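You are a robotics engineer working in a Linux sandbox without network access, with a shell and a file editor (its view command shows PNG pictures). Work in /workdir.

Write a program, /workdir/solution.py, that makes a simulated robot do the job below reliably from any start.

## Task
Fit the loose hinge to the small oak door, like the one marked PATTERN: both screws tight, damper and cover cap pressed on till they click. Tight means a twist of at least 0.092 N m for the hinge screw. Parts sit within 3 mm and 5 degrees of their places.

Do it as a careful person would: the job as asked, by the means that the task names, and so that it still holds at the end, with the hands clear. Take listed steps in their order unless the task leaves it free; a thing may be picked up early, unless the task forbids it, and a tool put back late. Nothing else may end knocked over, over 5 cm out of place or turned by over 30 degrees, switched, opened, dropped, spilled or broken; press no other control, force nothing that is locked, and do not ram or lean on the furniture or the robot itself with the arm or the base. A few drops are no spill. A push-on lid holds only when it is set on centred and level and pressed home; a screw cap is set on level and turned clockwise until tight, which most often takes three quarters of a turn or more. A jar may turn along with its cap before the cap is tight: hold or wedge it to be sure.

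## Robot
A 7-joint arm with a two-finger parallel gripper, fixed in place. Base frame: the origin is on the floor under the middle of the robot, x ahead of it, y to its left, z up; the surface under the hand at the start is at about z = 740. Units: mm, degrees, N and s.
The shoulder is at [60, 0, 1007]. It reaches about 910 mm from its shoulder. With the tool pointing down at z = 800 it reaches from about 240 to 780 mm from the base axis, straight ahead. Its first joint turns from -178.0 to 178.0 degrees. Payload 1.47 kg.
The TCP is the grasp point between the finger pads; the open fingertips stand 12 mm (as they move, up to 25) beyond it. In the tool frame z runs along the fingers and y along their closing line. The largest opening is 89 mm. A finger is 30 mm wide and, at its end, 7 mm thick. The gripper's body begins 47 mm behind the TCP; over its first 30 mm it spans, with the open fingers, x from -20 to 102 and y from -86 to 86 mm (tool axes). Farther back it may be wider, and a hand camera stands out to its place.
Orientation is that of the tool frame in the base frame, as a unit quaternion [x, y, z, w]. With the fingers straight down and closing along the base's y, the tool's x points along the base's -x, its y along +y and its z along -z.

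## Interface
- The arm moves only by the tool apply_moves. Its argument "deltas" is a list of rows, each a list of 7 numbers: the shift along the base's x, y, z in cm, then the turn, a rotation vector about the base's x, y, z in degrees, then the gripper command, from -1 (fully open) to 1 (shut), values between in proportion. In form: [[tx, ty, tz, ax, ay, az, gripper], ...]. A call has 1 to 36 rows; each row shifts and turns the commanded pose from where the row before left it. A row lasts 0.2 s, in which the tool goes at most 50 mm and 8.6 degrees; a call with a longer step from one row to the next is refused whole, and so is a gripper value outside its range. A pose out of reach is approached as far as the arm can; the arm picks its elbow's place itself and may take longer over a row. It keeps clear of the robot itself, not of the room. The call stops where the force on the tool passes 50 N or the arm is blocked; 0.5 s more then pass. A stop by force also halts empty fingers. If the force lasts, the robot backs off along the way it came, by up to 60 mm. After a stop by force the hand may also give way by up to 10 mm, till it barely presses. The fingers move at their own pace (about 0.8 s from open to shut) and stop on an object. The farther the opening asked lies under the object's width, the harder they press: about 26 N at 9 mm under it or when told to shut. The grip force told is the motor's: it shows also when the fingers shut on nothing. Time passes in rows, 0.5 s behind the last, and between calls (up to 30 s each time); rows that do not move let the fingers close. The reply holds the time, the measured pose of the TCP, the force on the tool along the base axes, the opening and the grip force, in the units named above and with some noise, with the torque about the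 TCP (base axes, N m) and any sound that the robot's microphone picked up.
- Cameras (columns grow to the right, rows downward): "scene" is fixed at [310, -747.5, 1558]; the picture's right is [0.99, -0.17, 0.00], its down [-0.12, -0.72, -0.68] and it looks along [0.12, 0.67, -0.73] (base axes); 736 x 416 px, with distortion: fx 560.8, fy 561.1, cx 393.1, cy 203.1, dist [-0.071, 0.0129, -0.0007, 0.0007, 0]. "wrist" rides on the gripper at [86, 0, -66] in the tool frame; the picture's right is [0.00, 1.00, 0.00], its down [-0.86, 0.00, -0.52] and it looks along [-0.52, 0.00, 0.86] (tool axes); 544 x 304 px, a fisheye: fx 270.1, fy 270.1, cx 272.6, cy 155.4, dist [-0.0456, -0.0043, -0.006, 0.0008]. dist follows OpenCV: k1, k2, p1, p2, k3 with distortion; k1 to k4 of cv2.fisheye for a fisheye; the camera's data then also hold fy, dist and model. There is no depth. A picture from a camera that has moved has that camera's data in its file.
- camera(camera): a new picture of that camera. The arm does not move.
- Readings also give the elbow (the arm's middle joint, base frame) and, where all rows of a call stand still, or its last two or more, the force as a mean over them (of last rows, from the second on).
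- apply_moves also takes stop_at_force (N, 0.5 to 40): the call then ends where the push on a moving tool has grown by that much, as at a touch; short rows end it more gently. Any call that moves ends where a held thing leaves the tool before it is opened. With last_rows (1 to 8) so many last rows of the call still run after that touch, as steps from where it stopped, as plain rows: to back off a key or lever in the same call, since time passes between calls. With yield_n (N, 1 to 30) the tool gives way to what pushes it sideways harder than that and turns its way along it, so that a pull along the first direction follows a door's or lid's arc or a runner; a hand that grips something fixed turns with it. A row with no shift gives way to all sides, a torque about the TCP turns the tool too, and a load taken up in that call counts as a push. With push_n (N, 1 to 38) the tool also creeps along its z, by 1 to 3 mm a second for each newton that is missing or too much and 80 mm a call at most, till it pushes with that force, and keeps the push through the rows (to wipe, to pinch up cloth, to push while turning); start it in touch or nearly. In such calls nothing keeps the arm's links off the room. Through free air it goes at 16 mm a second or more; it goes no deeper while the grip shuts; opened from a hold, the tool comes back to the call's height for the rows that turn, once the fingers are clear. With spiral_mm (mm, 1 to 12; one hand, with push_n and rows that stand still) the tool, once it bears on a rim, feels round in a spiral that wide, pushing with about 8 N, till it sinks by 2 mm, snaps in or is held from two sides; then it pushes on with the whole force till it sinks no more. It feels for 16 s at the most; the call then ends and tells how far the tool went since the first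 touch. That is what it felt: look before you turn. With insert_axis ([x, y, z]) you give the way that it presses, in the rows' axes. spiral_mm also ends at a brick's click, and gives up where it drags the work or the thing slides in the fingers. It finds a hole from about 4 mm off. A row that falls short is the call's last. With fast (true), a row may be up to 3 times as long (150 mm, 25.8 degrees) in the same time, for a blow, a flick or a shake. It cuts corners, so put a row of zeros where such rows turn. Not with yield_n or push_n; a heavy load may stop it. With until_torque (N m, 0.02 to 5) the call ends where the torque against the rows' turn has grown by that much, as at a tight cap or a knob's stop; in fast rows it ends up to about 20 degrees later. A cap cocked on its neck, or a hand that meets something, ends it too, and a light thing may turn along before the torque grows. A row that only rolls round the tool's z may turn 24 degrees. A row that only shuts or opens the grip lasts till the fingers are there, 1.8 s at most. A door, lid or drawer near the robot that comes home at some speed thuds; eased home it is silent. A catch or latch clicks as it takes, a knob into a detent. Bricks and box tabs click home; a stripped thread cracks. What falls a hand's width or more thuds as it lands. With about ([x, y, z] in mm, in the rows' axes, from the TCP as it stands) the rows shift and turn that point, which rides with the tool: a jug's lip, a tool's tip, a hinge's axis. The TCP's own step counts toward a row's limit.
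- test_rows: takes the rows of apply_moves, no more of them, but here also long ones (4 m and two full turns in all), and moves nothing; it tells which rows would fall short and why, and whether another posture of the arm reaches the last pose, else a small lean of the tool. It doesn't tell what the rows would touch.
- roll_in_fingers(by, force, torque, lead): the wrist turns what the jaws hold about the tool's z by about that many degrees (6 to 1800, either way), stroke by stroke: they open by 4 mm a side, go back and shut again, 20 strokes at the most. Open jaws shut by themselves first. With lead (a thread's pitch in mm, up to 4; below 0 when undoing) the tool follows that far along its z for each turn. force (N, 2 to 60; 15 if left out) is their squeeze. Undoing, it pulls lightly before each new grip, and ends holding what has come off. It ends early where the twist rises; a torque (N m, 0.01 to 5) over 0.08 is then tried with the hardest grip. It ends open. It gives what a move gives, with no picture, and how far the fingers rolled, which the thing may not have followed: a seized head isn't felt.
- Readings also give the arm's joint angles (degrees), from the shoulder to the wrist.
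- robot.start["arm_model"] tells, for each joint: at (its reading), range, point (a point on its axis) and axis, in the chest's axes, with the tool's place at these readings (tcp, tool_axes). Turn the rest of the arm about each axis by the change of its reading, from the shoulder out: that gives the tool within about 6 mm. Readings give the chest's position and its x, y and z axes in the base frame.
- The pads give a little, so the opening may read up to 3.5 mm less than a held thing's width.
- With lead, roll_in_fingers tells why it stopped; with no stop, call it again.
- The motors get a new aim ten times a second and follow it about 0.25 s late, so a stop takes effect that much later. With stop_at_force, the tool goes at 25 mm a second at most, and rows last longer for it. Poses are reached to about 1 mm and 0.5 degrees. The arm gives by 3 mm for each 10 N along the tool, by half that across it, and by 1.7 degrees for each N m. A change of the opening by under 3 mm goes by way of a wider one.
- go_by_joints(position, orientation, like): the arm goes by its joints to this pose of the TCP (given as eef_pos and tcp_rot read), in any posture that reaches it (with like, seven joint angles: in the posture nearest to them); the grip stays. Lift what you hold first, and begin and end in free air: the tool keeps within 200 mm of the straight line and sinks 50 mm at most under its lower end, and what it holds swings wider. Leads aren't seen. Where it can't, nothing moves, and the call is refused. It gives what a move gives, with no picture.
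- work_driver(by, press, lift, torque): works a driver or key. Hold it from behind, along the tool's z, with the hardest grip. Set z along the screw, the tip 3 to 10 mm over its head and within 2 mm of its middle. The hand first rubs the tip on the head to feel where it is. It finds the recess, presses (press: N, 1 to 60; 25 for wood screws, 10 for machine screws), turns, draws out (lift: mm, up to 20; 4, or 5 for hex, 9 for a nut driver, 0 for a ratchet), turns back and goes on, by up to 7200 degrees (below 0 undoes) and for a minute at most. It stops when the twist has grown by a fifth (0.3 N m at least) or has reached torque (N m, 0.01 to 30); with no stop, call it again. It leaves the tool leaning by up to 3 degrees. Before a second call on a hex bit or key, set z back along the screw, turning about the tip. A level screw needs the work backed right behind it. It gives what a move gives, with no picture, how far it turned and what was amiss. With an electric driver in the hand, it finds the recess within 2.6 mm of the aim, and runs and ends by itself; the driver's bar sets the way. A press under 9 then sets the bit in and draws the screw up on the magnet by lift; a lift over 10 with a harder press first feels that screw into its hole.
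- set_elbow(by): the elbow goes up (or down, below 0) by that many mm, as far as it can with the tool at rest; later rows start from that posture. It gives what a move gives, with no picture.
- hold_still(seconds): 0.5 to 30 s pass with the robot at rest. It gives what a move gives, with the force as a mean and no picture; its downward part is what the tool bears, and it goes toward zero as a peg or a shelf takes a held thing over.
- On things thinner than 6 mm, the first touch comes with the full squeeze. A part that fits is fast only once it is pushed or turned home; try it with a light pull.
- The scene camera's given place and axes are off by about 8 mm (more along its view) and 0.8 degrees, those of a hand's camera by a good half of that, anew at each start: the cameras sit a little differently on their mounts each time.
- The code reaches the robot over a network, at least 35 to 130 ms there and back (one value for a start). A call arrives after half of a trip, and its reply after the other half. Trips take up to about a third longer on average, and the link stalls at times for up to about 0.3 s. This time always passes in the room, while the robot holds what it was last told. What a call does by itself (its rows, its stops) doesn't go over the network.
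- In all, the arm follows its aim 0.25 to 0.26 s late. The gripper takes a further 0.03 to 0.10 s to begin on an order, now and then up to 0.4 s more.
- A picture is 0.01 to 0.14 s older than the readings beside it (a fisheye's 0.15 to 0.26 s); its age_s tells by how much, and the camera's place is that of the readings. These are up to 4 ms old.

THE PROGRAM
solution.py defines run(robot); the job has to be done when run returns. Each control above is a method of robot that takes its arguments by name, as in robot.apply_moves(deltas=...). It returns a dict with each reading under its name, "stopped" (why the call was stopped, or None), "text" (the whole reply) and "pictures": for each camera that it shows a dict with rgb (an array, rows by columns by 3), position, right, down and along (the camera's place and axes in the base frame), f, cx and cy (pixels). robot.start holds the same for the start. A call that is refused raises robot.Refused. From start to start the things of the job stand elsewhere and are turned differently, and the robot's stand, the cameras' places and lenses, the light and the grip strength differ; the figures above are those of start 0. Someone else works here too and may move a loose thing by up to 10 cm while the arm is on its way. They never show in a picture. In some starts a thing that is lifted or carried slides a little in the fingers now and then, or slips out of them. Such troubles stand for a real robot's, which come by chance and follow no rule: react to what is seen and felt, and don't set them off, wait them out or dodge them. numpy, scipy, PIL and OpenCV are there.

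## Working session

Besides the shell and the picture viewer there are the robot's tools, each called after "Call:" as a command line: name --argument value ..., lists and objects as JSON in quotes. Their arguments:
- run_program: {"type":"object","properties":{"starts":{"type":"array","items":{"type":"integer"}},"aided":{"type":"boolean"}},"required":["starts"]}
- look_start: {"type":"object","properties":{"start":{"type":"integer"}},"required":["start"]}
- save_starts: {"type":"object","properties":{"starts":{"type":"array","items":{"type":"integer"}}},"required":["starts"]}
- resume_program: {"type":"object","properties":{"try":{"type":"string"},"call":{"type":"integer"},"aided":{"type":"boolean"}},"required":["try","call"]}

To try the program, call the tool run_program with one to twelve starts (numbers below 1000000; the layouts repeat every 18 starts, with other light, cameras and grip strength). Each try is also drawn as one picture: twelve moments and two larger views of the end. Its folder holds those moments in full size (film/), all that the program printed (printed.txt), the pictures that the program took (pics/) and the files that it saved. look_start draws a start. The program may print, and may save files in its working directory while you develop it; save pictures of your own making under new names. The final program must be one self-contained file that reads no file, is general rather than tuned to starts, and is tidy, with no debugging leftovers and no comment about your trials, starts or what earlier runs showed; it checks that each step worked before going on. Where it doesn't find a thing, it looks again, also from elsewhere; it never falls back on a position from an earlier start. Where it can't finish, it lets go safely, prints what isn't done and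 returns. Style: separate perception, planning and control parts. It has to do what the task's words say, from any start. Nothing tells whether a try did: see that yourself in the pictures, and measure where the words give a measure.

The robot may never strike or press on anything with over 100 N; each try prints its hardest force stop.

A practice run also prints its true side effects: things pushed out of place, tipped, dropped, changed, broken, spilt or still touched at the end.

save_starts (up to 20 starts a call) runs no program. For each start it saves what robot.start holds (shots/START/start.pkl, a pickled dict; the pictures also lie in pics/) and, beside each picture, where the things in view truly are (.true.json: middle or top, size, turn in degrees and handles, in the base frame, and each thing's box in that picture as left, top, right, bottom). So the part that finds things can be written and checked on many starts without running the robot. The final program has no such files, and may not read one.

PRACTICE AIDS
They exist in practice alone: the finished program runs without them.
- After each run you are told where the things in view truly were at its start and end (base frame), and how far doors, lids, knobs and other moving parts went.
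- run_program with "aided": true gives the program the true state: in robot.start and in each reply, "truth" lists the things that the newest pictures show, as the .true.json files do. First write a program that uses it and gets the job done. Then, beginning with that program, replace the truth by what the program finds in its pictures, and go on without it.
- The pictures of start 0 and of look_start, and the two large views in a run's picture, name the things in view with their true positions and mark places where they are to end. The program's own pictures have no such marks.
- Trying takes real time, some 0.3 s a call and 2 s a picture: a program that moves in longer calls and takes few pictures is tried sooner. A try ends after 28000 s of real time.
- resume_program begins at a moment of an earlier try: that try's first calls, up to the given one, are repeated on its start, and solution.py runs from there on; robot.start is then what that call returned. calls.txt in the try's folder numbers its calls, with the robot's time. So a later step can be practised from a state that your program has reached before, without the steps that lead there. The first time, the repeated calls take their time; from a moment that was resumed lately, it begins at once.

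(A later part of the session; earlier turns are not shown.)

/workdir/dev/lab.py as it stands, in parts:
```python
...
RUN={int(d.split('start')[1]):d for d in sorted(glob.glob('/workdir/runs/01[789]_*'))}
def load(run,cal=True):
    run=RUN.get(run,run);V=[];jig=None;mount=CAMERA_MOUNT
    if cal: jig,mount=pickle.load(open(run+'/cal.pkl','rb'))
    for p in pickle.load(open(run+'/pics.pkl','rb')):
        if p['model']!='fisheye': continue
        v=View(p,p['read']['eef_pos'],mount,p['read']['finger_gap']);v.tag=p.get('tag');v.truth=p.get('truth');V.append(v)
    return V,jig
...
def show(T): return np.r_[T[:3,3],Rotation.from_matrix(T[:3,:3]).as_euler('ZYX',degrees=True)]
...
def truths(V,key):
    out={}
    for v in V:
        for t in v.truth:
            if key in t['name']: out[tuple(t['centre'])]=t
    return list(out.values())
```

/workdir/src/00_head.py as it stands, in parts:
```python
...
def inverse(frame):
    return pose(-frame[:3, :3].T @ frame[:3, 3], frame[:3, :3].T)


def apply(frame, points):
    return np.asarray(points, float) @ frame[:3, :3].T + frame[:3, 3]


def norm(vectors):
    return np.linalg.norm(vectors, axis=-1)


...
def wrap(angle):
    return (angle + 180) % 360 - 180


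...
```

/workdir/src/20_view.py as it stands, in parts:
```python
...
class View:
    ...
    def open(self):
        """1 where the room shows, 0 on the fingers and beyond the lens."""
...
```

```bash
cd /workdir && cat src/30_kin.py src/31_plan.py dev/collect.py dev/lab.py
```

```text
# ======================================================================================================================
# Planning
# ======================================================================================================================

class Kinematics:
    """Elbow-up postures of the arm, from the joint axes that the robot reports."""

    def __init__(self, start):
        model, chest = start["arm_model"], np.array(start["chest position"])
        self.home = np.array(model["at"])
        self.limits = np.array(model["range"]) + [6, -6]
        self.points = np.array(model["point"]) + chest
        self.axes = unit(np.array(model["axis"]))
        self.tool = pose(np.array(model["tcp"]) + chest, rot(rotvec(np.array(model["tool_axes"]).T)))
        self.shoulder = self.points[0]

    def azimuth(self, position):
        return bearing(np.asarray(position) - self.shoulder)

    def _forward(self, angles):
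        rotation, offset = np.tile(np.eye(3), (len(angles), 1, 1)), np.zeros((len(angles), 3))
        points, axes = [], []
        for point, axis, change in zip(self.points, self.axes, (angles - self.home).T):
            points.append(rotation @ point + offset)
            axes.append(rotation @ axis)
            rotation = rotation @ rot(change[:, None] * axis)
            offset = points[-1] - rotation @ point
        return (rotation @ self.tool[:3, 3] + offset, rotation @ self.tool[:3, :3],
                np.stack(points, 1), np.stack(axes, 1))

    def solve(self, tools):
        """Joint angles for each tool pose, and whether they reach it."""
        tools = np.asarray(tools)
        azimuth = self.azimuth(tools[:, :3, 3] - 200 * tools[:, :3, 2])
        angles = np.tile([0.0, 20, 0, 100, 0, 60, 0], (len(tools), 1))
        angles[:, 0], angles[:, 6] = azimuth, wrap(azimuth - heading_of(tools))
        freedom = np.array([1, 1, 0.4, 1, 1, 1, 1])
        for _ in range(50):
            position, rotation, points, axes = self._forward(angles)
            error = np.c_[(tools[:, :3, 3] - position) / 300,
                          np.radians(rotvec(tools[:, :3, :3] @ rotation.transpose(0, 2, 1)))]
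            reached = np.abs(error).max(1) < 1e-3
            if reached.all():
                break
            jacobian = np.concatenate([np.cross(axes, position[:, None] - points) / 300, axes], 2) * freedom[:, None]
            pull = np.linalg.solve(jacobian.transpose(0, 2, 1) @ jacobian + 2e-3 * np.eye(6), error[..., None])
            step = np.degrees(jacobian @ pull)[..., 0] * freedom
            step /= np.maximum(1, np.abs(step).max(1, keepdims=True) / 20)
            angles = np.clip(angles + step, *self.limits.T)
        stretch = norm(points[:, 4] - self.shoulder)
        full = norm(self.points[3] - self.shoulder) + norm(self.points[4] - self.points[3])
        return angles, reached & (stretch < full - 6)

    def reaches(self, tools):
        return self.solve(tools)[1]

    def sweep(self, start, end):
        """Tool poses on a way round the shoulder that keeps the last joint off its stops; start is left out."""
        def coordinates(tool):
            offset, heading = tool[:3, 3] - self.shoulder, heading_of(tool)
            lean = rotvec(tool[:3, :3] @ hand_down(heading).T)
            return np.r_[bearing(offset), norm(offset[:2]), offset[2], wrap(heading - bearing(offset)), lean]

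        first, last = coordinates(start), coordinates(end)
        change = last - first
        count = int(max(distance(start, end) / 18, (abs(change[0] + change[3]) + norm(change[4:])) / 7)) + 1
        return [pose(self.shoulder + rot(c[0] * Z) @ [c[1], 0, c[2]], rot(c[4:]) @ hand_down(c[0] + c[3]))
                for c in np.linspace(first, last, count + 1)[1:]]


class Terrain:
    """How high things stand over each spot of the table. What clears it also clears it anywhere straight above."""
    CELL, SIZE = 1.5, 1000

    def __init__(self, jig, clouds=()):
        self.to_jig = inverse(jig)
        self.heights = np.zeros((self.SIZE, self.SIZE), np.float32)
        for x0, x1, y0, y1, _, top in JIG.boxes + KEEP_OUT:
            (i0, i1), (j0, j1) = self._cells(np.array([[x0, y0], [x1, y1]]))
            patch = self.heights[i0:i1 + 1, j0:j1 + 1]
            np.maximum(patch, top, out=patch)
        for cloud in clouds:
            points = apply(self.to_jig, cloud)
            np.maximum.at(self.heights, self._cells(points), points[:, 2])
        self.widened = {0: self.heights}

    def _cells(self, points):
        cells = np.clip(np.rint(points[..., :2] / self.CELL).astype(int) + self.SIZE // 2, 0, self.SIZE - 1)
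        return cells[..., 0], cells[..., 1]

    def above(self, points, margin=0):
        """How far the points are above all that stands within margin of them."""
        if margin not in self.widened:
            width = 2 * int(np.ceil(margin / self.CELL)) + 1
            self.widened[margin] = cv2.dilate(self.heights, cv2.getStructuringElement(cv2.MORPH_ELLIPSE, (width, width)))
        points = apply(self.to_jig, points)
        return points[..., 2] - self.widened[margin][self._cells(points)]

    def clearance(self, frames, points, margin):
        """For each frame, the least height over the terrain of points that ride with it."""
        return np.array([self.above(apply(frame, points), margin).min() for frame in frames])


def viewing_pose(target, reach, side, tilt, heading):
    """The tool pose that puts the camera at reach from the target, tilted from straight above towards side."""
    rotation = rot(tilt * rot(side * Z) @ Y) @ hand_down(heading, CAMERA_TILT)
    return pose(target - rotation @ apply(CAMERA_MOUNT, reach * Z), rotation)


def plan_views(kinematics, terrain, target, reach, count, gap):
    """Tool poses that see the target from directions as different as the arm and the surroundings allow."""
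    azimuth = kinematics.azimuth(target)
    sights = [(0, 0)] + [(side, tilt) for tilt in (18, 36) for side in range(0, 360, 30)]
    options = list(itertools.product((0, 60, 130), sights, (-120, -80, -40, 0, 40, 80, 120)))
    tools = np.array([viewing_pose(target, reach + more, azimuth + side, tilt, azimuth + heading)
                      for more, (side, tilt), heading in options])
    lean = angle_between(tools[:, :3, 2], -Z)
    cost = lean / 6 + [more / 5 + abs(heading) / 30 for more, _, heading in options]
    tools, cost = tools[lean < 48], cost[lean < 48]
    eyes = (tools @ CAMERA_MOUNT)[:, :3, 3]
    hidden = terrain.above(np.linspace(target, eyes, 60)[3:]).min(0) < 0
    usable = kinematics.reaches(tools) & (terrain.clearance(tools, hand_points(gap), 15) > 15)
    if not usable.any():
        return []
    tools, cost, directions = tools[usable], (cost + 60 * hidden)[usable], unit(eyes - target)[usable]
    chosen = [np.argmin(cost + angle_between(directions, Z))]
    while len(chosen) < count:
        apart = np.min([angle_between(directions, directions[index]) for index in chosen], 0)
        chosen.append(np.argmin(cost - apart))
    return list(tools[chosen[::-1]])


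import pickle
for f in ('00_head','10_shapes','30_kin','31_plan'): exec(open(f'/workdir/src/{f}.py').read())
from base import View as V0
from coarse import coarse
def run(robot):
    kin=Kinematics(robot.start);pics=[];truth={}
    B=coarse(V0(robot.start['pictures']['scene']),740)[0][2];az=kin.azimuth(apply(B,[30,90,0]))
    ter=Terrain(B,[apply(B@DRIVER_PLACE,box_points((-30,25,-25,25,170,175),1)),apply(B@PATTERN_PLACE,box_points((-100,0,-20,20,30,35),1))])
    st={'g':-1.0}
    def rows(path):
        R=[];c=st['aim']
        for T in path:
            d=T[:3,3]-c[:3,3];w=rotvec(T[:3,:3]@c[:3,:3].T);n=int(max(norm(d)/45,norm(w)/8.4))+1
            R+=[[*map(float,d/n/10),*map(float,w/n),st['g']]]*n;c=T
        R+=[[0]*6+[st['g']]]*2
        for i in range(0,len(R),36):
            st['r']=r=robot.apply_moves(deltas=R[i:i+36])
            if r['stopped'] or 'out of reach' in r['text']:
                print('BAD',r['stopped'],[l for l in r['text'].split('\n') if 'reach' in l],r['joint angles']);c=pose(r['eef_pos'],Rotation.from_quat(r['tcp_rot']).as_matrix());break
        st['aim']=c
    def go(T):
        path=[st['aim']]+kin.sweep(st['aim'],T);hp=hand_points(44.5*(1-st['g']))
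        need=np.maximum(0,14-ter.clearance(path,hp,14));need=np.max([need,np.r_[need[1:],0],np.r_[0,need[:-1]]],0)
        path=[shift(z=n)@p for n,p in zip(need,path)]+[T]
        for k in range(20):
            ok=kin.reaches(path)
            if ok.all(): break
            path=[p if o else pose(6*np.sign(500-norm((p[:3,3]-kin.shoulder)[:2]))*unit((p[:3,3]-kin.shoulder)*[1,1,0]))@p for p,o in zip(path,ok)]
        if k: print('pulled',k,ter.clearance(path,hp,8).min())
        rows(path)
    def pic(tag):
        r=robot.camera(camera='wrist');p=r['pictures']['wrist'];p['truth']=r['truth'];p['tag']=tag;p['read']={k:v for k,v in st['r'].items() if k not in('pictures','truth')};pics.append(p)
        return [t for t in r['truth'] if 'hinge' in t['name'] or 'damper' in t['name']]
    order=lambda Vs:sorted(Vs,key=lambda T:-wrap(heading_of(T)-kin.azimuth(T[:3,3])))
    Vs=order(plan_views(kin,ter,apply(B,[20,70,32]),340,4,89))
    for x,y in [(-190,-170),(-190,90),(-190,330),(20,350),(220,320),(220,60),(90,-170)]:
        t=apply(B,[x,y,25])
        for k in range(12):
            v=plan_views(kin,ter,t,290,1,89)
            if v: Vs+=v;break
            d=unit((t-kin.shoulder)*[1,1,0]);t=t+d*(35 if norm((t-kin.shoulder)[:2])<500 else -35)
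    T=Vs[0];st['r']=robot.go_by_joints(position=T[:3,3].tolist(),orientation=Rotation.from_matrix(T[:3,:3]).as_quat().tolist(),like=kin.solve([T])[0][0].tolist());st['aim']=T
    for T in Vs:
        go(T)
        for t in pic('survey'): truth[t['name'],tuple(t['centre']) if 'screw' in t['name'] else 0]=t
    st['g']=0.1
    def close(c,name,n=3,d=160):
        seen=[]
        for T in plan_views(kin,ter,c,d,n,40): go(T);seen=pic(name)
        return seen
    close(apply(B,[-10,20,33]),'hole')
    close(apply(B,[25,-130,180]),'driver',3,190)
    for t in sorted(truth.values(),key=lambda t:['loose','hinge s','clip','hinge c'].index([k for k in ['loose','hinge s','clip','hinge c'] if t['name'].startswith(k)][0])):
        seen=close(np.array(t['centre']),t['name'])
        for s in seen:
            if s['name']==t['name'] and min(norm(np.subtract(s['centre'],o['centre'])) for o in truth.values())>8:
                print('MOVED',s['name'],t['centre'],s['centre'],s['tilt']);truth[s['name'],'m']=s;close(np.array(s['centre']),s['name'])
    pickle.dump(pics,open('pics.pkl','wb'));pickle.dump(robot.start,open('start.pkl','wb'));print(len(pics),st['r']['joint angles'])
import glob,pickle,time,sys,os
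for f in sorted(glob.glob('/workdir/src/[0-8]*.py')): exec(compile(open(f).read(),f,'exec'))
np.set_printoptions(precision=2,suppress=True,linewidth=200)
RUN={int(d.split('start')[1]):d for d in sorted(glob.glob('/workdir/runs/01[789]_*'))}
def load(run,cal=True):
    run=RUN.get(run,run);V=[];jig=None;mount=CAMERA_MOUNT
    if cal: jig,mount=pickle.load(open(run+'/cal.pkl','rb'))
    for p in pickle.load(open(run+'/pics.pkl','rb')):
        if p['model']!='fisheye': continue
        v=View(p,p['read']['eef_pos'],mount,p['read']['finger_gap']);v.tag=p.get('tag');v.truth=p.get('truth');V.append(v)
    return V,jig
def crop(v,c,half,size=300,draw=(),img=None,gamma=.75):
    "crop of +-half mm round point c, with shapes drawn"
    p=v.project(np.asarray(c,float));s=size/(2*half*v.scale(c));M=np.array([[s,0,size/2-s*p[0]],[0,s,size/2-s*p[1]]])
    im=cv2.warpAffine((255*(v.rgb/255.)**gamma).astype(np.uint8) if img is None else img,M,(size,size),flags=cv2.INTER_CUBIC)
    if im.ndim==2: im=np.dstack([im]*3)
    for (sh,fr),col in zip(draw,[(255,0,0),(0,255,0),(255,255,0),(0,255,255)]*9):
        for q in traced(sh,fr,v)[1]*s+M[:,2]: cv2.circle(im,(int(q[0]*16),int(q[1]*16)),9,col,-1,cv2.LINE_8,4)
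    return im
def label(im,t): cv2.putText(im,str(t),(2,12),0,.42,(255,255,0),1);return im
def sheet(ims,cols,name='m.png'):
    ims=list(ims)
    while len(ims)%cols: ims.append(ims[0]*0)
    cv2.imwrite('/workdir/pics/'+name,np.vstack([np.hstack(ims[i:i+cols]) for i in range(0,len(ims),cols)])[...,::-1])
def show(T): return np.r_[T[:3,3],Rotation.from_matrix(T[:3,:3]).as_euler('ZYX',degrees=True)]
def groups(V):
    "close-up triples with the truth of their thing"
    V=[v for v in V if v.tag not in('survey','hole','driver')];out=[]
    for v in V:
        ts=[t for t in v.truth if t['name']==v.tag]
        if not ts: continue
        t=min(ts,key=lambda t:norm(v.project(t['centre'])-v.centre))
        if norm(v.project(t['centre'])-v.centre)>60: continue
        if out and out[-1][0]['centre']==t['centre']: out[-1][1].append(v)
        else: out.append((t,[v]))
    return [o for o in out if len(o[1])>1]
def refine_shape(shape,cases,free,reach=1.5,prior=2.,mount=False):
    "cases: (frame, views). Returns the shape's parameter changes with their sigmas."
    nb,nr,nd=len(shape.boxes),len(shape.rings),len(shape.rods);n=6*nb+4*nr+7*nd;H=np.eye(n)/prior**2;g=np.zeros(n)
    for frame,views in cases:
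        A=[];Bm=[];E=[];Wt=[]
        for v in views:
            P,N,off,w=match_edges(shape,frame,v,reach)
            if not len(P): continue
            f=lambda Q,fr=frame:(v.project(apply(fr,Q))*N).sum(1)
            e=f(P)-off;d=np.stack([(f(P+.01*a)-f(P))/.01 for a in np.eye(3)],1);J=np.zeros((len(P),n));used=np.zeros(len(P),bool)
            for k,r in enumerate(shape.rings):
                on=(abs(norm(P-r[:3])-r[3])<1e-6)&(abs(P[:,2]-r[2])<1e-6);o=6*nb+4*k;used|=on
                J[on,o:o+3]=d[on];J[on,o+3]=(d*unit(P-r[:3])).sum(1)[on]
            for k,b in enumerate(shape.boxes):
                b=np.reshape(b,(3,2));on=abs(P[:,:,None]-b)<1e-6;ok=(on.any(2).sum(1)==2)&((P>b[:,0]-1e-6)&(P<b[:,1]+1e-6)).all(1)&~used;used|=ok
                J[ok,6*k:6*k+6]=(on*d[:,:,None]).reshape(-1,6)[ok]
            for k,(a,b,r) in enumerate(shape.rods):
                a=np.array(a,float);u=b-a;t=(P-a)@u/(u@u);q=P-a-t[:,None]*u;on=(abs(norm(q)-r)<1e-6)&(t>-1e-6)&(t<1+1e-6)&~used;o=6*nb+4*nr+7*k;used|=on
                J[on,o:o+7]=np.c_[d*(1-t[:,None]),d*t[:,None],(d*unit(q)).sum(1)][on]
            K=[(f(P,nudge(frame,.01*np.eye(6)[k],pose(apply(frame,shape.middle))))-f(P))/.01 for k in free]
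            if mount: K+=[(f(P,v.frame@inverse(nudge(v.frame,.01*s))@frame)-f(P))/.01 for s in np.eye(6)]
            A.append(J);Bm.append(np.stack(K,1));E.append(e);Wt.append(w/(1+(e/(.7*reach))**2)/2)
        A,Bm,E,Wt=map(np.concatenate,(A,Bm,E,Wt));s=np.sqrt(Wt)[:,None];A=A*s;Bm=Bm*s;E=E*s[:,0]
        A=A-Bm@np.linalg.lstsq(Bm,A,rcond=None)[0];H+=A.T@A;g+=A.T@E
    x=-np.linalg.solve(H,g);sg=np.sqrt(1/np.diag(H));R=lambda a:tuple(np.round(a,1).tolist())
    new=Shape(shape.name,tuple(R(b+x[6*k:6*k+6]) for k,b in enumerate(shape.boxes)),tuple(R(r+x[6*nb+4*k:][:4]) for k,r in enumerate(shape.rings)),
      tuple((R(a+y[:3]),R(b+y[3:6]),round(float(r+y[6]),1)) for k,(a,b,r) in enumerate(shape.rods) for y in [x[6*nb+4*nr+7*k:]]),shape.spacing)
    for k,b in enumerate(new.boxes): print(shape.boxes[k],b,sg[6*k:6*k+6])
    print(new.rings,new.rods)
    return new
def truths(V,key):
    out={}
    for v in V:
        for t in v.truth:
            if key in t['name']: out[tuple(t['centre'])]=t
    return list(out.values())
```

View /workdir/start0/pics/000_scene.png

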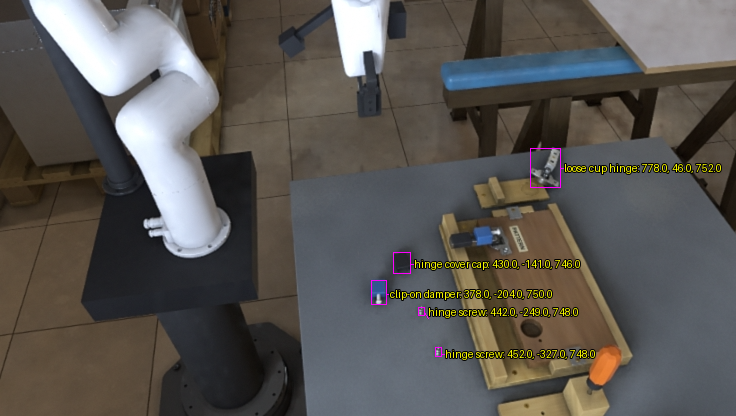

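```bash
cd /workdir && cat dev/base.py && ls runs runs/019_start12 && cat dev/coarse.py && python -c "
import pickle,pprint
s=pickle.load(open('runs/019_start12/start.pkl','rb'))
pprint.pprint({k:v for k,v in s.items() if k not in ('pictures',)},width=200,compact=True)
"; nproc
```

```text
import numpy as np, cv2, pickle, time
from scipy.spatial.transform import Rotation as Rot
from scipy.optimize import least_squares
np.set_printoptions(precision=2,suppress=True,linewidth=200)
def rot(v): return Rot.from_rotvec(np.asarray(v,float),degrees=True).as_matrix()
def rotvec(R): return Rot.from_matrix(R).as_rotvec(degrees=True)
def rz(a): return rot([0,0,a])
def pose(p=(0,0,0),R=None):
    T=np.eye(4);T[:3,3]=p
    if R is not None: T[:3,:3]=R
    return T
def inv(T): return pose(-T[:3,:3].T@T[:3,3],T[:3,:3].T)
def apply(T,P): return np.asarray(P,float)@T[:3,:3].T+T[:3,3]
def twist(x): return pose(x[:3],rot(x[3:6]))
def down(heading,pitch=0):
    "tool x (camera side) along heading; pitch 31 makes the camera look straight down"
    return rz(heading)@np.diag([1.,-1,-1])@rot([0,pitch,0])
a_=np.radians(31.1)
MOUNT=pose([86,0,-66],np.array([[0,1,0],[-np.cos(a_),0,-np.sin(a_)],[-np.sin(a_),0,np.cos(a_)]]).T)
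def view_pose(target,dist,heading,tilt):
    "camera on the heading side of target, its axis tilted from vertical"
    R=down(heading,31.1-tilt)
    c=np.asarray(target,float)-dist*(R@MOUNT[:3,2])
    return pose(c-R@MOUNT[:3,3],R)
class View:
    def __init__(s,p):
        s.rgb=p['rgb'];s.T=pose(p['position'],Rot.from_matrix(np.array([p['right'],p['down'],p['along']]).T).as_matrix())
        s.f=np.array([p['f'],p.get('fy',p['f'])]);s.c=np.array([p['cx'],p['cy']]);s.d=np.array(p['dist']);s.fish=p['model']=='fisheye'
        s.T0=s.T.copy()
    def proj_cam(s,Q):
        k=s.d
        if s.fish:
            r=np.hypot(Q[...,0],Q[...,1])+1e-9;th=np.arctan2(r,Q[...,2]);t2=th*th
            g=th*(1+t2*(k[0]+t2*(k[1]+t2*(k[2]+t2*k[3]))))/r
            return Q[...,:2]*g[...,None]*s.f+s.c
        x=Q[...,0]/Q[...,2];y=Q[...,1]/Q[...,2];r2=x*x+y*y;g=1+r2*(k[0]+r2*(k[1]+r2*k[4]))
        return np.stack([x*g+2*k[2]*x*y+k[3]*(r2+2*x*x),y*g+k[2]*(r2+2*y*y)+2*k[3]*x*y],-1)*s.f+s.c
    def proj(s,P): return s.proj_cam((np.asarray(P,float)-s.T[:3,3])@s.T[:3,:3])
    def rays(s,uv):
        K=np.array([[s.f[0],0,s.c[0]],[0,s.f[1],s.c[1]],[0,0,1]]);uv=np.asarray(uv,float)
        u=(cv2.fisheye.undistortPoints if s.fish else cv2.undistortPoints)(uv.reshape(-1,1,2),K,s.d).reshape(-1,2)
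        d=np.c_[u,np.ones(len(u))];d/=np.linalg.norm(d,axis=1)[:,None]
        return (d@s.T[:3,:3].T).reshape(uv.shape[:-1]+(3,))
    def hit(s,uv,z):
        d=s.rays(uv);return s.T[:3,3]+d*((z-s.T[2,3])/d[...,2])[...,None]
    def sample(s,P,img=None,interp=cv2.INTER_CUBIC):
        uv=s.proj(P).astype(np.float32)
        return cv2.remap(s.rgb if img is None else img,uv[...,0],uv[...,1],interp)
class Kin:
    def __init__(s,start):
        m=start['arm_model'];c=np.array(start['chest position'])
        s.q0=np.array(m['at']);s.P=np.array(m['point'])+c;s.A=np.array(m['axis']);s.A/=np.linalg.norm(s.A,axis=1)[:,None]
        s.T=pose(np.array(m['tcp'])+c,Rot.from_matrix(np.array(m['tool_axes']).T).as_matrix());s.lim=np.array(m['range'])
    def fk(s,q):
        T=np.eye(4);P=[];A=[];Rs=rot(s.A*(q-s.q0)[:,None])
        for p,a,R in zip(s.P,s.A,Rs):
            P.append(apply(T,p));A.append(T[:3,:3]@a);T=T@pose(p-R@p,R)
        return T@s.T,np.array(P),np.array(A)
    def ik(s,T,q=None):
        w=apply(T,[0,0,-200]);az=np.degrees(np.arctan2(w[1],w[0]-60))
        hd=np.degrees(np.arctan2(T[0,1]+T[1,0],T[0,0]-T[1,1]))
        if q is None: q=np.array([az,20,0,100,0,60,(az-hd+180)%360-180.])
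        q=np.array(q,float)
        for it in range(80):
            F,P,A=s.fk(q);e=np.r_[(T[:3,3]-F[:3,3])/300,np.radians(rotvec(T[:3,:3]@F[:3,:3].T))]
            if np.abs(e).max()<1e-3: return q
            J=np.r_[np.cross(A,F[:3,3]-P).T/300,A.T]*[1,1,.3,1,1,1,1]
            dq=np.degrees(J.T@np.linalg.solve(J@J.T+1e-3*np.eye(6),e))*[1,1,.3,1,1,1,1]
            q=np.clip(q+dq*min(1,20/np.abs(dq).max()),s.lim[:,0]+3,s.lim[:,1]-3)
        return None
class Arm:
    def __init__(s,robot):
        s.r=robot;s.last=robot.start;s.g=-1;s.pics=[]
        if 'arm_model' in robot.start: s.kin=Kin(robot.start)
        else: s.kin=Kin(pickle.load(open('/workdir/shots/0/start.pkl','rb')))
        if 'eef_pos' not in s.last: s.last=robot.hold_still(seconds=0.5)
        s.cmd=s.T
    @property
    def T(s): return pose(s.last['eef_pos'],Rot.from_quat(s.last['tcp_rot']).as_matrix())
    def rows(s,rows,**k):
        s.last=s.r.apply_moves(deltas=[[float(x) for x in r] for r in rows],**k)
        p0=s.cmd[:3,3].copy()
        for r in rows: s.cmd=pose(s.cmd[:3,3]+10*np.array(r[:3]),rot(r[3:6])@s.cmd[:3,:3])
        d=s.cmd[:3,3]-p0
        if 'spiral_mm' in k or 'about' in k: s.cmd=s.T
        elif 'push_n' in k: z=s.cmd[:3,2];s.cmd[:3,3]+=z*(z@(s.T[:3,3]-s.cmd[:3,3]-0.3*np.array(s.last['wrist_force'])))
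        elif s.last['stopped']:
            if np.linalg.norm(d)>3: s.cmd[:3,3]=p0+d*(d@(s.T[:3,3]-p0))/(d@d)
            else: s.cmd=s.T
        return s.last
    def by(s,d,w=(0,0,0),step=40,still=0,**k):
        d=np.array(d,float);w=np.array(w,float)
        n=int(max(1,np.ceil(np.linalg.norm(d)/step),np.ceil(np.linalg.norm(w)/8)))
        return s.rows([[*(d/n/10),*(w/n),s.g]]*n+[[0]*6+[s.g]]*still,**k)
    def line(s,T,**k):
        C=s.cmd;return s.by(T[:3,3]-C[:3,3],rotvec(T[:3,:3]@C[:3,:3].T),**k)
    def fine(s,T,n=3):
        s.line(T)
        for i in range(12):
            e=T[:3,3]-s.T[:3,3]
            if np.abs(e).max()<0.45: break
            s.rows([[*(e/10),0,0,0,s.g],[*(-e/10),0,0,0,s.g]])
        print('fine',i,e)
    def jump(s,T):
        q=s.kin.ik(T)
        if q is None: print('no ik',T[:3,3]);return False
        try: s.last=s.r.go_by_joints(position=T[:3,3].tolist(),orientation=Rot.from_matrix(T[:3,:3]).as_quat().tolist(),like=q.tolist())
        except s.r.Refused as e: print('refused',e);return False
        s.cmd=T.copy();return True
    def grip(s,mm):
        s.g=float(np.clip(1-2*mm/89,-1,1));return s.rows([[0]*6+[s.g]])
    def pic(s,cam='wrist'):
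        r=s.r.camera(camera=cam);p=r['pictures'][cam];p['truth']=r.get('truth');p['read']={k:v for k,v in s.last.items() if k not in('pictures','truth')}
        s.pics.append(p);pickle.dump(s.pics,open('pics.pkl','wb'));return View(p)
    def say(s,tag=''):
        r=s.last;ex=[l for l in r['text'].split('\n') if l.split(':')[0] not in ('clock','eef_pos','tcp_rot','wrist_force','mean force','torque','finger_gap','grasp_force','joint angles','elbow','chest position','chest axes',"joints allow a turn about the tool's z of")]
        print(tag,r['clock'],r['eef_pos'],'F',r.get('mean force',r['wrist_force']),'M',r['torque'],'gap',r['finger_gap'],r['grasp_force'],[e.replace('; the commanded pose now lies on the row\'s line, as far along as the tool got','').replace('the force on the tool changed by as much as was asked','force') for e in ex])
B16=np.array([-1.4,.35,-.3])
def W(T): return pose(-B16)@T
def tr(a,n):
    for t in a.pics[-1]['truth']:
        if n in t['name']: print('   ',t['name'],t['centre'],t['yaw'],t['tilt'],t['foot_top_z'])
runs:
002_start0
003_start16
004_start16
005_start16
006_start16
007_start16
008_start16
009_start16
010_start16
011_start16
012_start16
013_start16
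014_start16
015_start16
016_start16
017_start13
017_start2
018_start10
018_start3
018_start4
019_start0
019_start1
019_start11
019_start12
019_start14
019_start15
019_start17
019_start5
019_start6
019_start7
019_start8
019_start9

runs/019_start12:
cal.pkl
calls.txt
film
film.png
pics
pics.pkl
printed.txt
solution.py
start.pkl
from base import *
BOX=[(-86,141,-75,255,12),(-86,-64,-75,255,38),(125,141,-75,255,28),(10,90,-75,-59,30),(10,90,239,255,30),(-85,57,-155,-105,14),(15,57,-155,-105,60),(5,146,290,351,6),(35,51,290,351,22),(-22.5,125,-58,238,30)]
def coarse(v,z):
    res=6.;g=np.arange(-1100,1100,res);X,Y=np.meshgrid(g,g,indexing='ij');P=np.stack([X,Y,X*0+z+22],-1)
    L=np.log(cv2.GaussianBlur(v.rgb.astype(np.float32),(0,0),1.2)+8)
    ch=np.dstack([L[...,1]-L[...,2],1.5*(L[...,0]-L[...,1]),np.ones(L.shape[:2],np.float32)])
    Q=apply(inv(v.T),P);o=v.sample(P,ch,1)*(Q[...,2]>0.7*np.linalg.norm(Q,axis=-1))[...,None]
    b=cv2.GaussianBlur(o,(0,0),12);f=np.clip(o[...,:2]-o[...,2:]*b[...,:2]/(b[...,2:]+1e-3),-.25,.25).astype(np.float32)
    t=np.arange(-56,57)*res;U,V=np.meshgrid(t+30,t+95,indexing='ij');tp=np.zeros(U.shape+(2,),np.float32)
    for k,(x0,x1,y0,y1,h) in enumerate(BOX): tp[(U>x0)&(U<x1)&(V>y0)&(V<y1)]=(.55,.35) if k<9 else (.35,.5)
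    tp=cv2.GaussianBlur(tp,(0,0),.8);tp-=cv2.GaussianBlur(tp,(0,0),5)
    out=[]
    for a in range(0,360,4):
        r=cv2.warpAffine(tp,cv2.getRotationMatrix2D((56,56),a,1),(113,113))
        s=cv2.matchTemplate(f,r,cv2.TM_CCORR);i,j=np.unravel_index(s.argmax(),s.shape)
        out.append((s[i,j],a,pose([g[i+56],g[j+56],z],rz(a))@pose([-30,-95,0])))
    out.sort(key=lambda o:-o[0]);return out
if __name__=='__main__':
    import json
    for i in range(18):
        d=pickle.load(open(f'shots/{i}/start.pkl','rb'));o=coarse(View(d['pictures']['scene']),740)
        s2=[x[0] for x in o if abs((x[1]-o[0][1]+180)%360-180)>25][0]
        a=round(o[0][1]/45)*45;T=pose(apply(o[0][2],[30,95,0]),rz(a))@pose([-30,-95,0])
        th={(t['name'].split()[-1],tuple(t['centre'])):t for c in('scene','wrist') for t in json.load(open(f'shots/{i}/pics/000_{c}.true.json'))['things'] if 'hinge' in t['name'] or 'damper' in t['name']}
        print(i,'%.1f %.1f'%(o[0][0],s2),o[0][1],T[:2,3].round(),'base',inv(T)[:2,3].round(),*[f"{n}{apply(inv(T),c)[:2].round().astype(int)}r{np.hypot(c[0]-60,c[1]):.0f}" for (n,c),t in th.items()])
{'arm_model': {'at': [-45.06, -15.47, 22.06, 119.39, 5.96, 75.05, 154.75],
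               'axis': [[0.0, 0.0, 1.0], [0.7078, 0.7064, 0.0], [-0.1885, 0.1888, 0.9638], [0.4003, 0.9109, -0.1002], [0.8738, -0.4124, -0.2576], [0.4268, 0.9043, 0.0002], [0.0004, 0.0, -1.0]],
               'point': [[60.0, 0.0, 0.0], [60.0, 0.0, 0.0], [4.8, 55.3, 282.4], [51.9, 36.1, 295.4], [372.5, -106.4, 281.6], [372.5, -106.4, 281.6], [441.3, -138.8, 184.7]],
               'range': [[-175.0, 175.0], [-116.0, 118.0], [-175.0, 175.0], [-3.0, 181.0], [-175.0, 175.0], [-95.0, 178.0], [-175.0, 175.0]],
               'slides': [False, False, False, False, False, False, False],
               'tcp': [441.4, -138.8, 34.9],
               'tool_axes': [[-1.0, 0.0003, -0.0004], [0.0003, 1.0, 0.0], [0.0004, 0.0, -1.0]]},
 'chest axes': [[1.0, 0.0, 0.0], [0.0, 1.0, 0.0], [0.0, 0.0, 1.0]],
 'chest position': [0.1, 0.0, 1007.0],
 'clock': 0.0,
 'eef_pos': [441.3, -138.9, 1041.8],
 'elbow': [53.0, 36.3, 1302.5],
 'finger_gap': 89.1,
 'grasp_force': 0.1,
 'joint angles': [-45.1, -15.5, 22.1, 119.4, 6.0, 75.1, 154.7],
 'stopped': None,
 'tcp_rot': [0.0, 1.0, 0.0, 0.0],
 'text': 'clock: 0.0\n'
         'eef_pos: [441.3, -138.9, 1041.8]\n'
         'tcp_rot: [0.0, 1.0, 0.0, 0.0]\n'
         'wrist_force: [-0.6, 0.0, -0.1]\n'
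         'torque: [0.02, 0.0, -0.04]\n'
         'finger_gap: 89.1\n'
         'grasp_force: 0.1\n'
         'joint angles: [-45.1, -15.5, 22.1, 119.4, 6.0, 75.1, 154.7]\n'
         'elbow: [53.0, 36.3, 1302.5]\n'
         'chest position: [0.1, 0.0, 1007.0]\n'
         'chest axes: [[1.0, 0.0, 0.0], [0.0, 1.0, 0.0], [0.0, 0.0, 1.0]]',
 'torque': [0.02, 0.0, -0.04],
 'truth': [{'centre': [623.0, 222.0, 753.0], 'foot_top_z': [727.0, 778.0], 'name': 'loose cup hinge', 'size': [64.0, 107.0, 33.0], 'tilt': 10, 'yaw': 28.0},
           {'centre': [397.0, -189.0, 748.0], 'foot_top_z': [740.0, 757.0], 'name': 'hinge screw', 'size': [9.0, 9.0, 17.0], 'tilt': 0, 'yaw': 120.0},
           {'centre': [622.0, -306.0, 748.0], 'foot_top_z': [740.0, 757.0], 'name': 'hinge screw', 'size': [9.0, 9.0, 17.0], 'tilt': 0, 'yaw': -173.0},
           {'centre': [432.0, 8.0, 750.0], 'foot_top_z': [740.0, 761.0], 'name': 'clip-on damper', 'size': [24.0, 44.0, 21.0], 'tilt': 0, 'yaw': 148.0},
           {'centre': [756.0, 160.0, 746.0], 'foot_top_z': [740.0, 753.0], 'name': 'hinge cover cap', 'size': [24.0, 34.0, 13.0], 'tilt': 0, 'yaw': 14.0},
           {'centre': [589.0, -255.0, 833.0], 'foot_top_z': [746.0, 920.0], 'name': 'orange cross screwdriver', 'size': [29.0, 29.0, 174.0], 'tilt': 1, 'yaw': 0.0},
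           {'centre': [562.0, -341.0, 746.0], 'foot_top_z': [740.0, 753.0], 'name': 'yellow plug', 'size': [13.0, 13.0, 46.0], 'tilt': 90, 'yaw': -176.0},
           {'centre': [563.0, -400.0, 746.0], 'foot_top_z': [740.0, 753.0], 'name': 'red plug', 'size': [13.0, 13.0, 46.0], 'tilt': 90, 'yaw': -135.0}],
 'wrist_force': [-0.6, 0.0, -0.1]}
2
```

View /workdir/runs/017_start2/film.png

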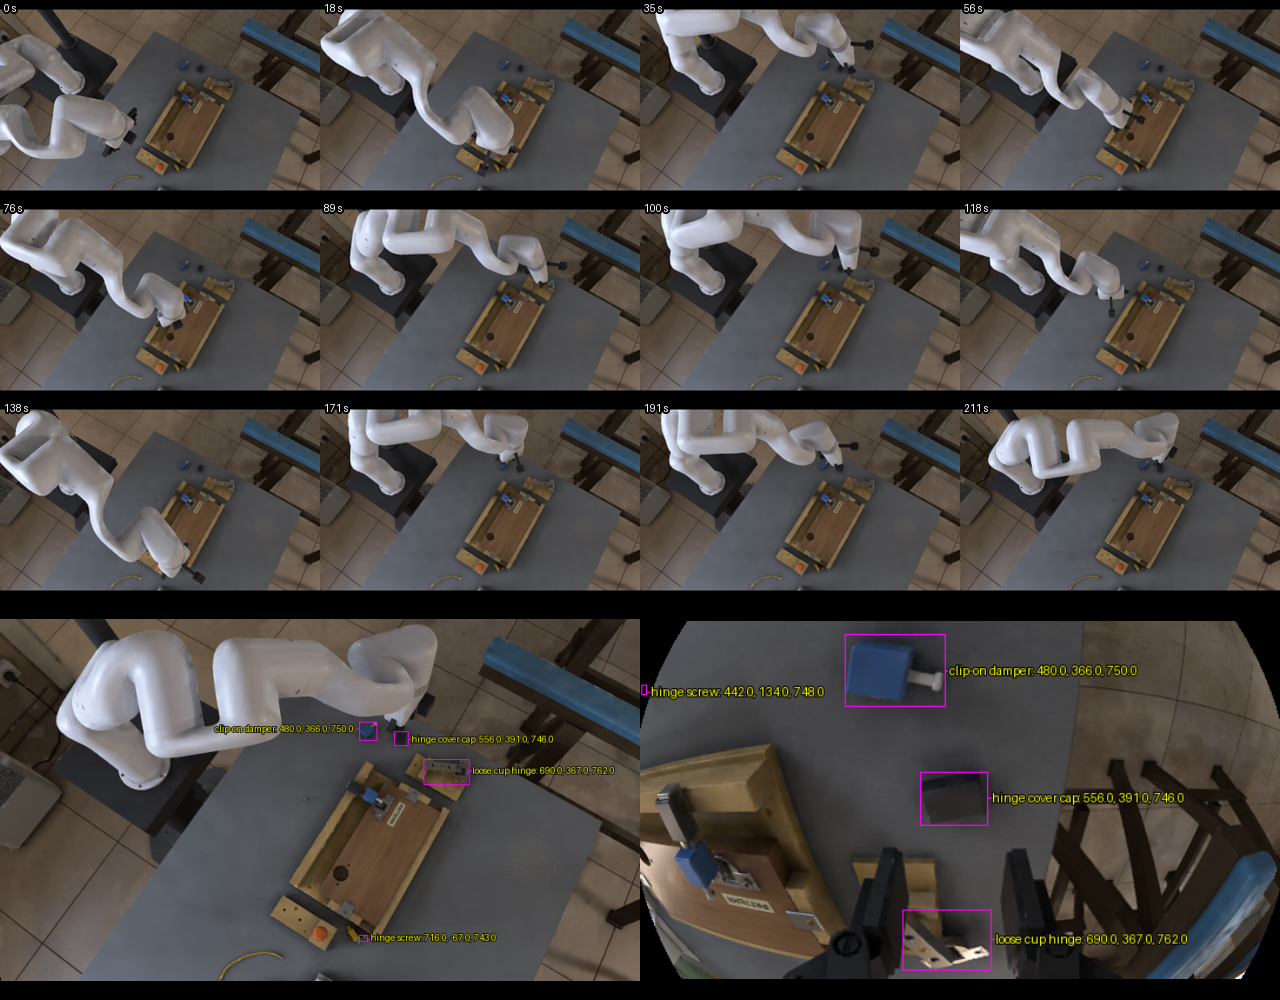

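```bash
cd /workdir && cat > t.py <<'E'
exec(open('dev/lab.py').read())
for L in sorted(RUN):
    V,jig=load(L);I=inverse(jig);sh=apply(I,[60,0,1007])
    print('L',L,'jig',show(jig)[:4].round(0),'shoulder in jig',sh[:2].round(0),'cup r',round(norm(sh[:2])),'drv r',round(norm(sh[:2]-[35.5,-130])))
    for k in ('loose','hinge screw','damper','cover'):
        for t in truths(V,k): print('    ',k,apply(I,t['centre']).round(0),'r',round(norm(np.array(t['centre'][:2])-[60,0])),'tilt',t['tilt'],'yaw',round(wrap(t['yaw']-show(jig)[3])))
E
python t.py
```

```text
L 0 jig [ 604. -326.  739.   -0.] shoulder in jig [-544.  326.] cup r 634 drv r 737
     loose [174. 372.  13.] r 719 tilt 20 yaw 144
     hinge screw [-162.   77.    9.] r 456 tilt 0 yaw -101
     hinge screw [-152.   -1.    9.] r 510 tilt 0 yaw 121
     damper [-226.  122.   11.] r 378 tilt 0 yaw 170
     cover [-174.  185.    7.] r 396 tilt 0 yaw 5
L 1 jig [692. 232. 740.  45.] shoulder in jig [-611.  283.] cup r 674 drv r 768
     loose [ 55. 324.  22.] r 667 tilt 3 yaw -130
     hinge screw [-119.   -8.    8.] r 572 tilt 0 yaw -71
     hinge screw [-155. -160.    8.] r 636 tilt 0 yaw -155
     damper [-169.   71.   10.] r 491 tilt 0 yaw 81
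     cover [-91. 304.   6.] r 521 tilt 0 yaw -93
L 2 jig [604.  25. 740.  -0.] shoulder in jig [-544.  -25.] cup r 545 drv r 589
     loose [ 85. 342.  22.] r 729 tilt 2 yaw -65
     hinge screw [-162.  109.    8.] r 405 tilt 0 yaw -41
     hinge screw [112. -92.   3.] r 659 tilt 79 yaw -15
     damper [-125.  341.   10.] r 557 tilt 0 yaw -15
     cover [-49. 366.   6.] r 632 tilt 0 yaw -169
L 3 jig [675. 405. 740.  90.] shoulder in jig [-405.  615.] cup r 736 drv r 866
     loose [-138.  240.   11.] r 460 tilt 14 yaw 166
     hinge screw [-144.   33.    8.] r 638 tilt 0 yaw -107
     hinge screw [-211.  -48.    8.] r 691 tilt 0 yaw -157
     damper [212. 409.  10.] r 650 tilt 0 yaw 121
     cover [-139.  109.    6.] r 572 tilt 0 yaw 47
L 4 jig [ 604. -375.  740.    0.] shoulder in jig [-544.  375.] cup r 661 drv r 769
     loose [-35. 247.  14.] r 525 tilt 5 yaw -9
     hinge screw [-124.    8.    8.] r 558 tilt 0 yaw 34
     hinge screw [-149. -214.    8.] r 709 tilt 0 yaw -38
     damper [-133.  -58.   10.] r 597 tilt 0 yaw 8
     cover [-131.   69.    6.] r 514 tilt 0 yaw -176
L 5 jig [622. 304. 740.  45.] shoulder in jig [-612.  182.] cup r 639 drv r 719
     loose [-38. 301.  14.] r 586 tilt 5 yaw 1
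     hinge screw [-135. -236.    8.] r 634 tilt 0 yaw 115
     hinge screw [-102. -207.    8.] r 642 tilt 0 yaw -146
     damper [-152.  -23.   10.] r 504 tilt 0 yaw -28
     damper [-122.   69.   10.] r 503 tilt 0 yaw -29
     cover [-164.  110.    6.] r 454 tilt 0 yaw 156
L 6 jig [554. 275. 740.  -0.] shoulder in jig [-494. -275.] cup r 566 drv r 549
     loose [-190.   59.   11.] r 452 tilt 14 yaw -46
     hinge screw [-148. -139.    8.] r 372 tilt 0 yaw 110
     hinge screw [  56. -237.    8.] r 551 tilt 0 yaw -116
     hinge screw [  43. -307.    3.] r 538 tilt 79 yaw -22
     damper [-79. 368.  10.] r 765 tilt 0 yaw -69
     cover [-243.  166.    6.] r 507 tilt 0 yaw 155
L 7 jig [ 554. -125.  740.   -0.] shoulder in jig [-494.  125.] cup r 510 drv r 588
     loose [207. 313.  11.] r 726 tilt 14 yaw 45
     hinge screw [ 141. -119.    8.] r 680 tilt 0 yaw -177
     hinge screw [-123.  -74.    8.] r 421 tilt 0 yaw 139
     damper [-105.   60.   10.] r 394 tilt 0 yaw -143
     cover [-30. 284.   6.] r 490 tilt 0 yaw -131
     cover [-68. 340.   6.] r 477 tilt 0 yaw -133
L 8 jig [375. 604. 740.  90.] shoulder in jig [-604.  315.] cup r 681 drv r 779
     loose [ 42. 327.  21.] r 646 tilt 4 yaw 80
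     hinge screw [-167.   94.    8.] r 490 tilt 0 yaw 90
     hinge screw [-178. -206.    8.] r 673 tilt 0 yaw 113
     damper [-120.  165.   10.] r 507 tilt 0 yaw -63
     damper [-183.  154.   10.] r 451 tilt 0 yaw -57
     cover [-108.  265.    6.] r 499 tilt 0 yaw 83
L 9 jig [ 604. -275.  740.   -0.] shoulder in jig [-544.  275.] cup r 610 drv r 707
     loose [-135.  151.   11.] r 427 tilt 14 yaw -23
     hinge screw [-112. -179.    8.] r 627 tilt 0 yaw -72
     hinge screw [-164.   79.    8.] r 428 tilt 0 yaw 167
     damper [-148.  323.   10.] r 399 tilt 0 yaw 107
     damper [-68. 296.  10.] r 476 tilt 0 yaw 111
     cover [-52. 364.   6.] r 500 tilt 0 yaw 24
L 10 jig [ 554. -175.  740.   -0.] shoulder in jig [-494.  175.] cup r 524 drv r 611
     loose [-202.  124.   11.] r 296 tilt 14 yaw -33
     hinge screw [-159.   20.    8.] r 369 tilt 0 yaw -116
     hinge screw [  83. -142.    8.] r 658 tilt 0 yaw -38
     damper [-137.  338.   10.] r 392 tilt 0 yaw -32
     cover [-68. 359.   6.] r 464 tilt 0 yaw -177
L 11 jig [ 605. -275.  740.   -0.] shoulder in jig [-545.  275.] cup r 610 drv r 708
     loose [ 36. 328.  22.] r 583 tilt 2 yaw 30
     hinge screw [ -44. -191.    8.] r 684 tilt 0 yaw 83
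     hinge screw [-154. -190.    8.] r 608 tilt 0 yaw 40
     hinge screw [ -54. -255.    3.] r 722 tilt 79 yaw 131
     damper [-211.   75.   10.] r 389 tilt 0 yaw 167
     cover [-204.  167.    6.] r 358 tilt 0 yaw -116
L 12 jig [ 554. -125.  740.   -0.] shoulder in jig [-494.  125.] cup r 510 drv r 588
     loose [ 68. 347.  13.] r 605 tilt 10 yaw 28
     hinge screw [-157.  -64.    8.] r 386 tilt 0 yaw 120
     hinge screw [  68. -181.    8.] r 640 tilt 0 yaw -173
     hinge screw [-142. -153.    3.] r 449 tilt 79 yaw 50
     damper [-122.  133.   10.] r 372 tilt 0 yaw 148
     cover [202. 285.   6.] r 714 tilt 0 yaw 14
L 13 jig [ 604. -325.  740.    0.] shoulder in jig [-544.  325.] cup r 634 drv r 737
     loose [ 27. 342.  15.] r 571 tilt 36 yaw -38
     hinge screw [-150. -151.    8.] r 618 tilt 0 yaw -156
     hinge screw [-123.  149.    8.] r 456 tilt 0 yaw 174
     damper [-75. 314.  10.] r 469 tilt 0 yaw 73
     cover [-187.  176.    6.] r 387 tilt 0 yaw -116
L 14 jig [ 233. -622.  740.  -45.] shoulder in jig [-562.  318.] cup r 646 drv r 747
     loose [114. 328.  15.] r 677 tilt 18 yaw -146
     hinge screw [-197. -107.    8.] r 561 tilt 0 yaw -148
     hinge screw [-120.   15.    8.] r 536 tilt 0 yaw -99
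     damper [-118.  170.   10.] r 469 tilt 0 yaw 54
     cover [-212.  165.    6.] r 383 tilt 0 yaw -43
L 15 jig [ 693. -263.  740.   45.] shoulder in jig [-262.  633.] cup r 685 drv r 819
     loose [285. 271.  11.] r 656 tilt 14 yaw -161
     hinge screw [-178.  -51.    8.] r 690 tilt 0 yaw 15
     hinge screw [-198.  125.    8.] r 512 tilt 0 yaw -156
     damper [-35. 321.  10.] r 386 tilt 0 yaw 61
     cover [167. 213.   6.] r 600 tilt 0 yaw 92
L 17 jig [ 555. -175.  740.    0.] shoulder in jig [-495.  175.] cup r 525 drv r 612
     loose [239. 306.  11.] r 746 tilt 14 yaw 122
     hinge screw [-120. -203.    8.] r 532 tilt 0 yaw -118
     hinge screw [ -93. -205.    8.] r 553 tilt 0 yaw 162
     damper [-90. 276.  10.] r 417 tilt 0 yaw -150
     cover [-45. 382.   6.] r 494 tilt 0 yaw -30
```

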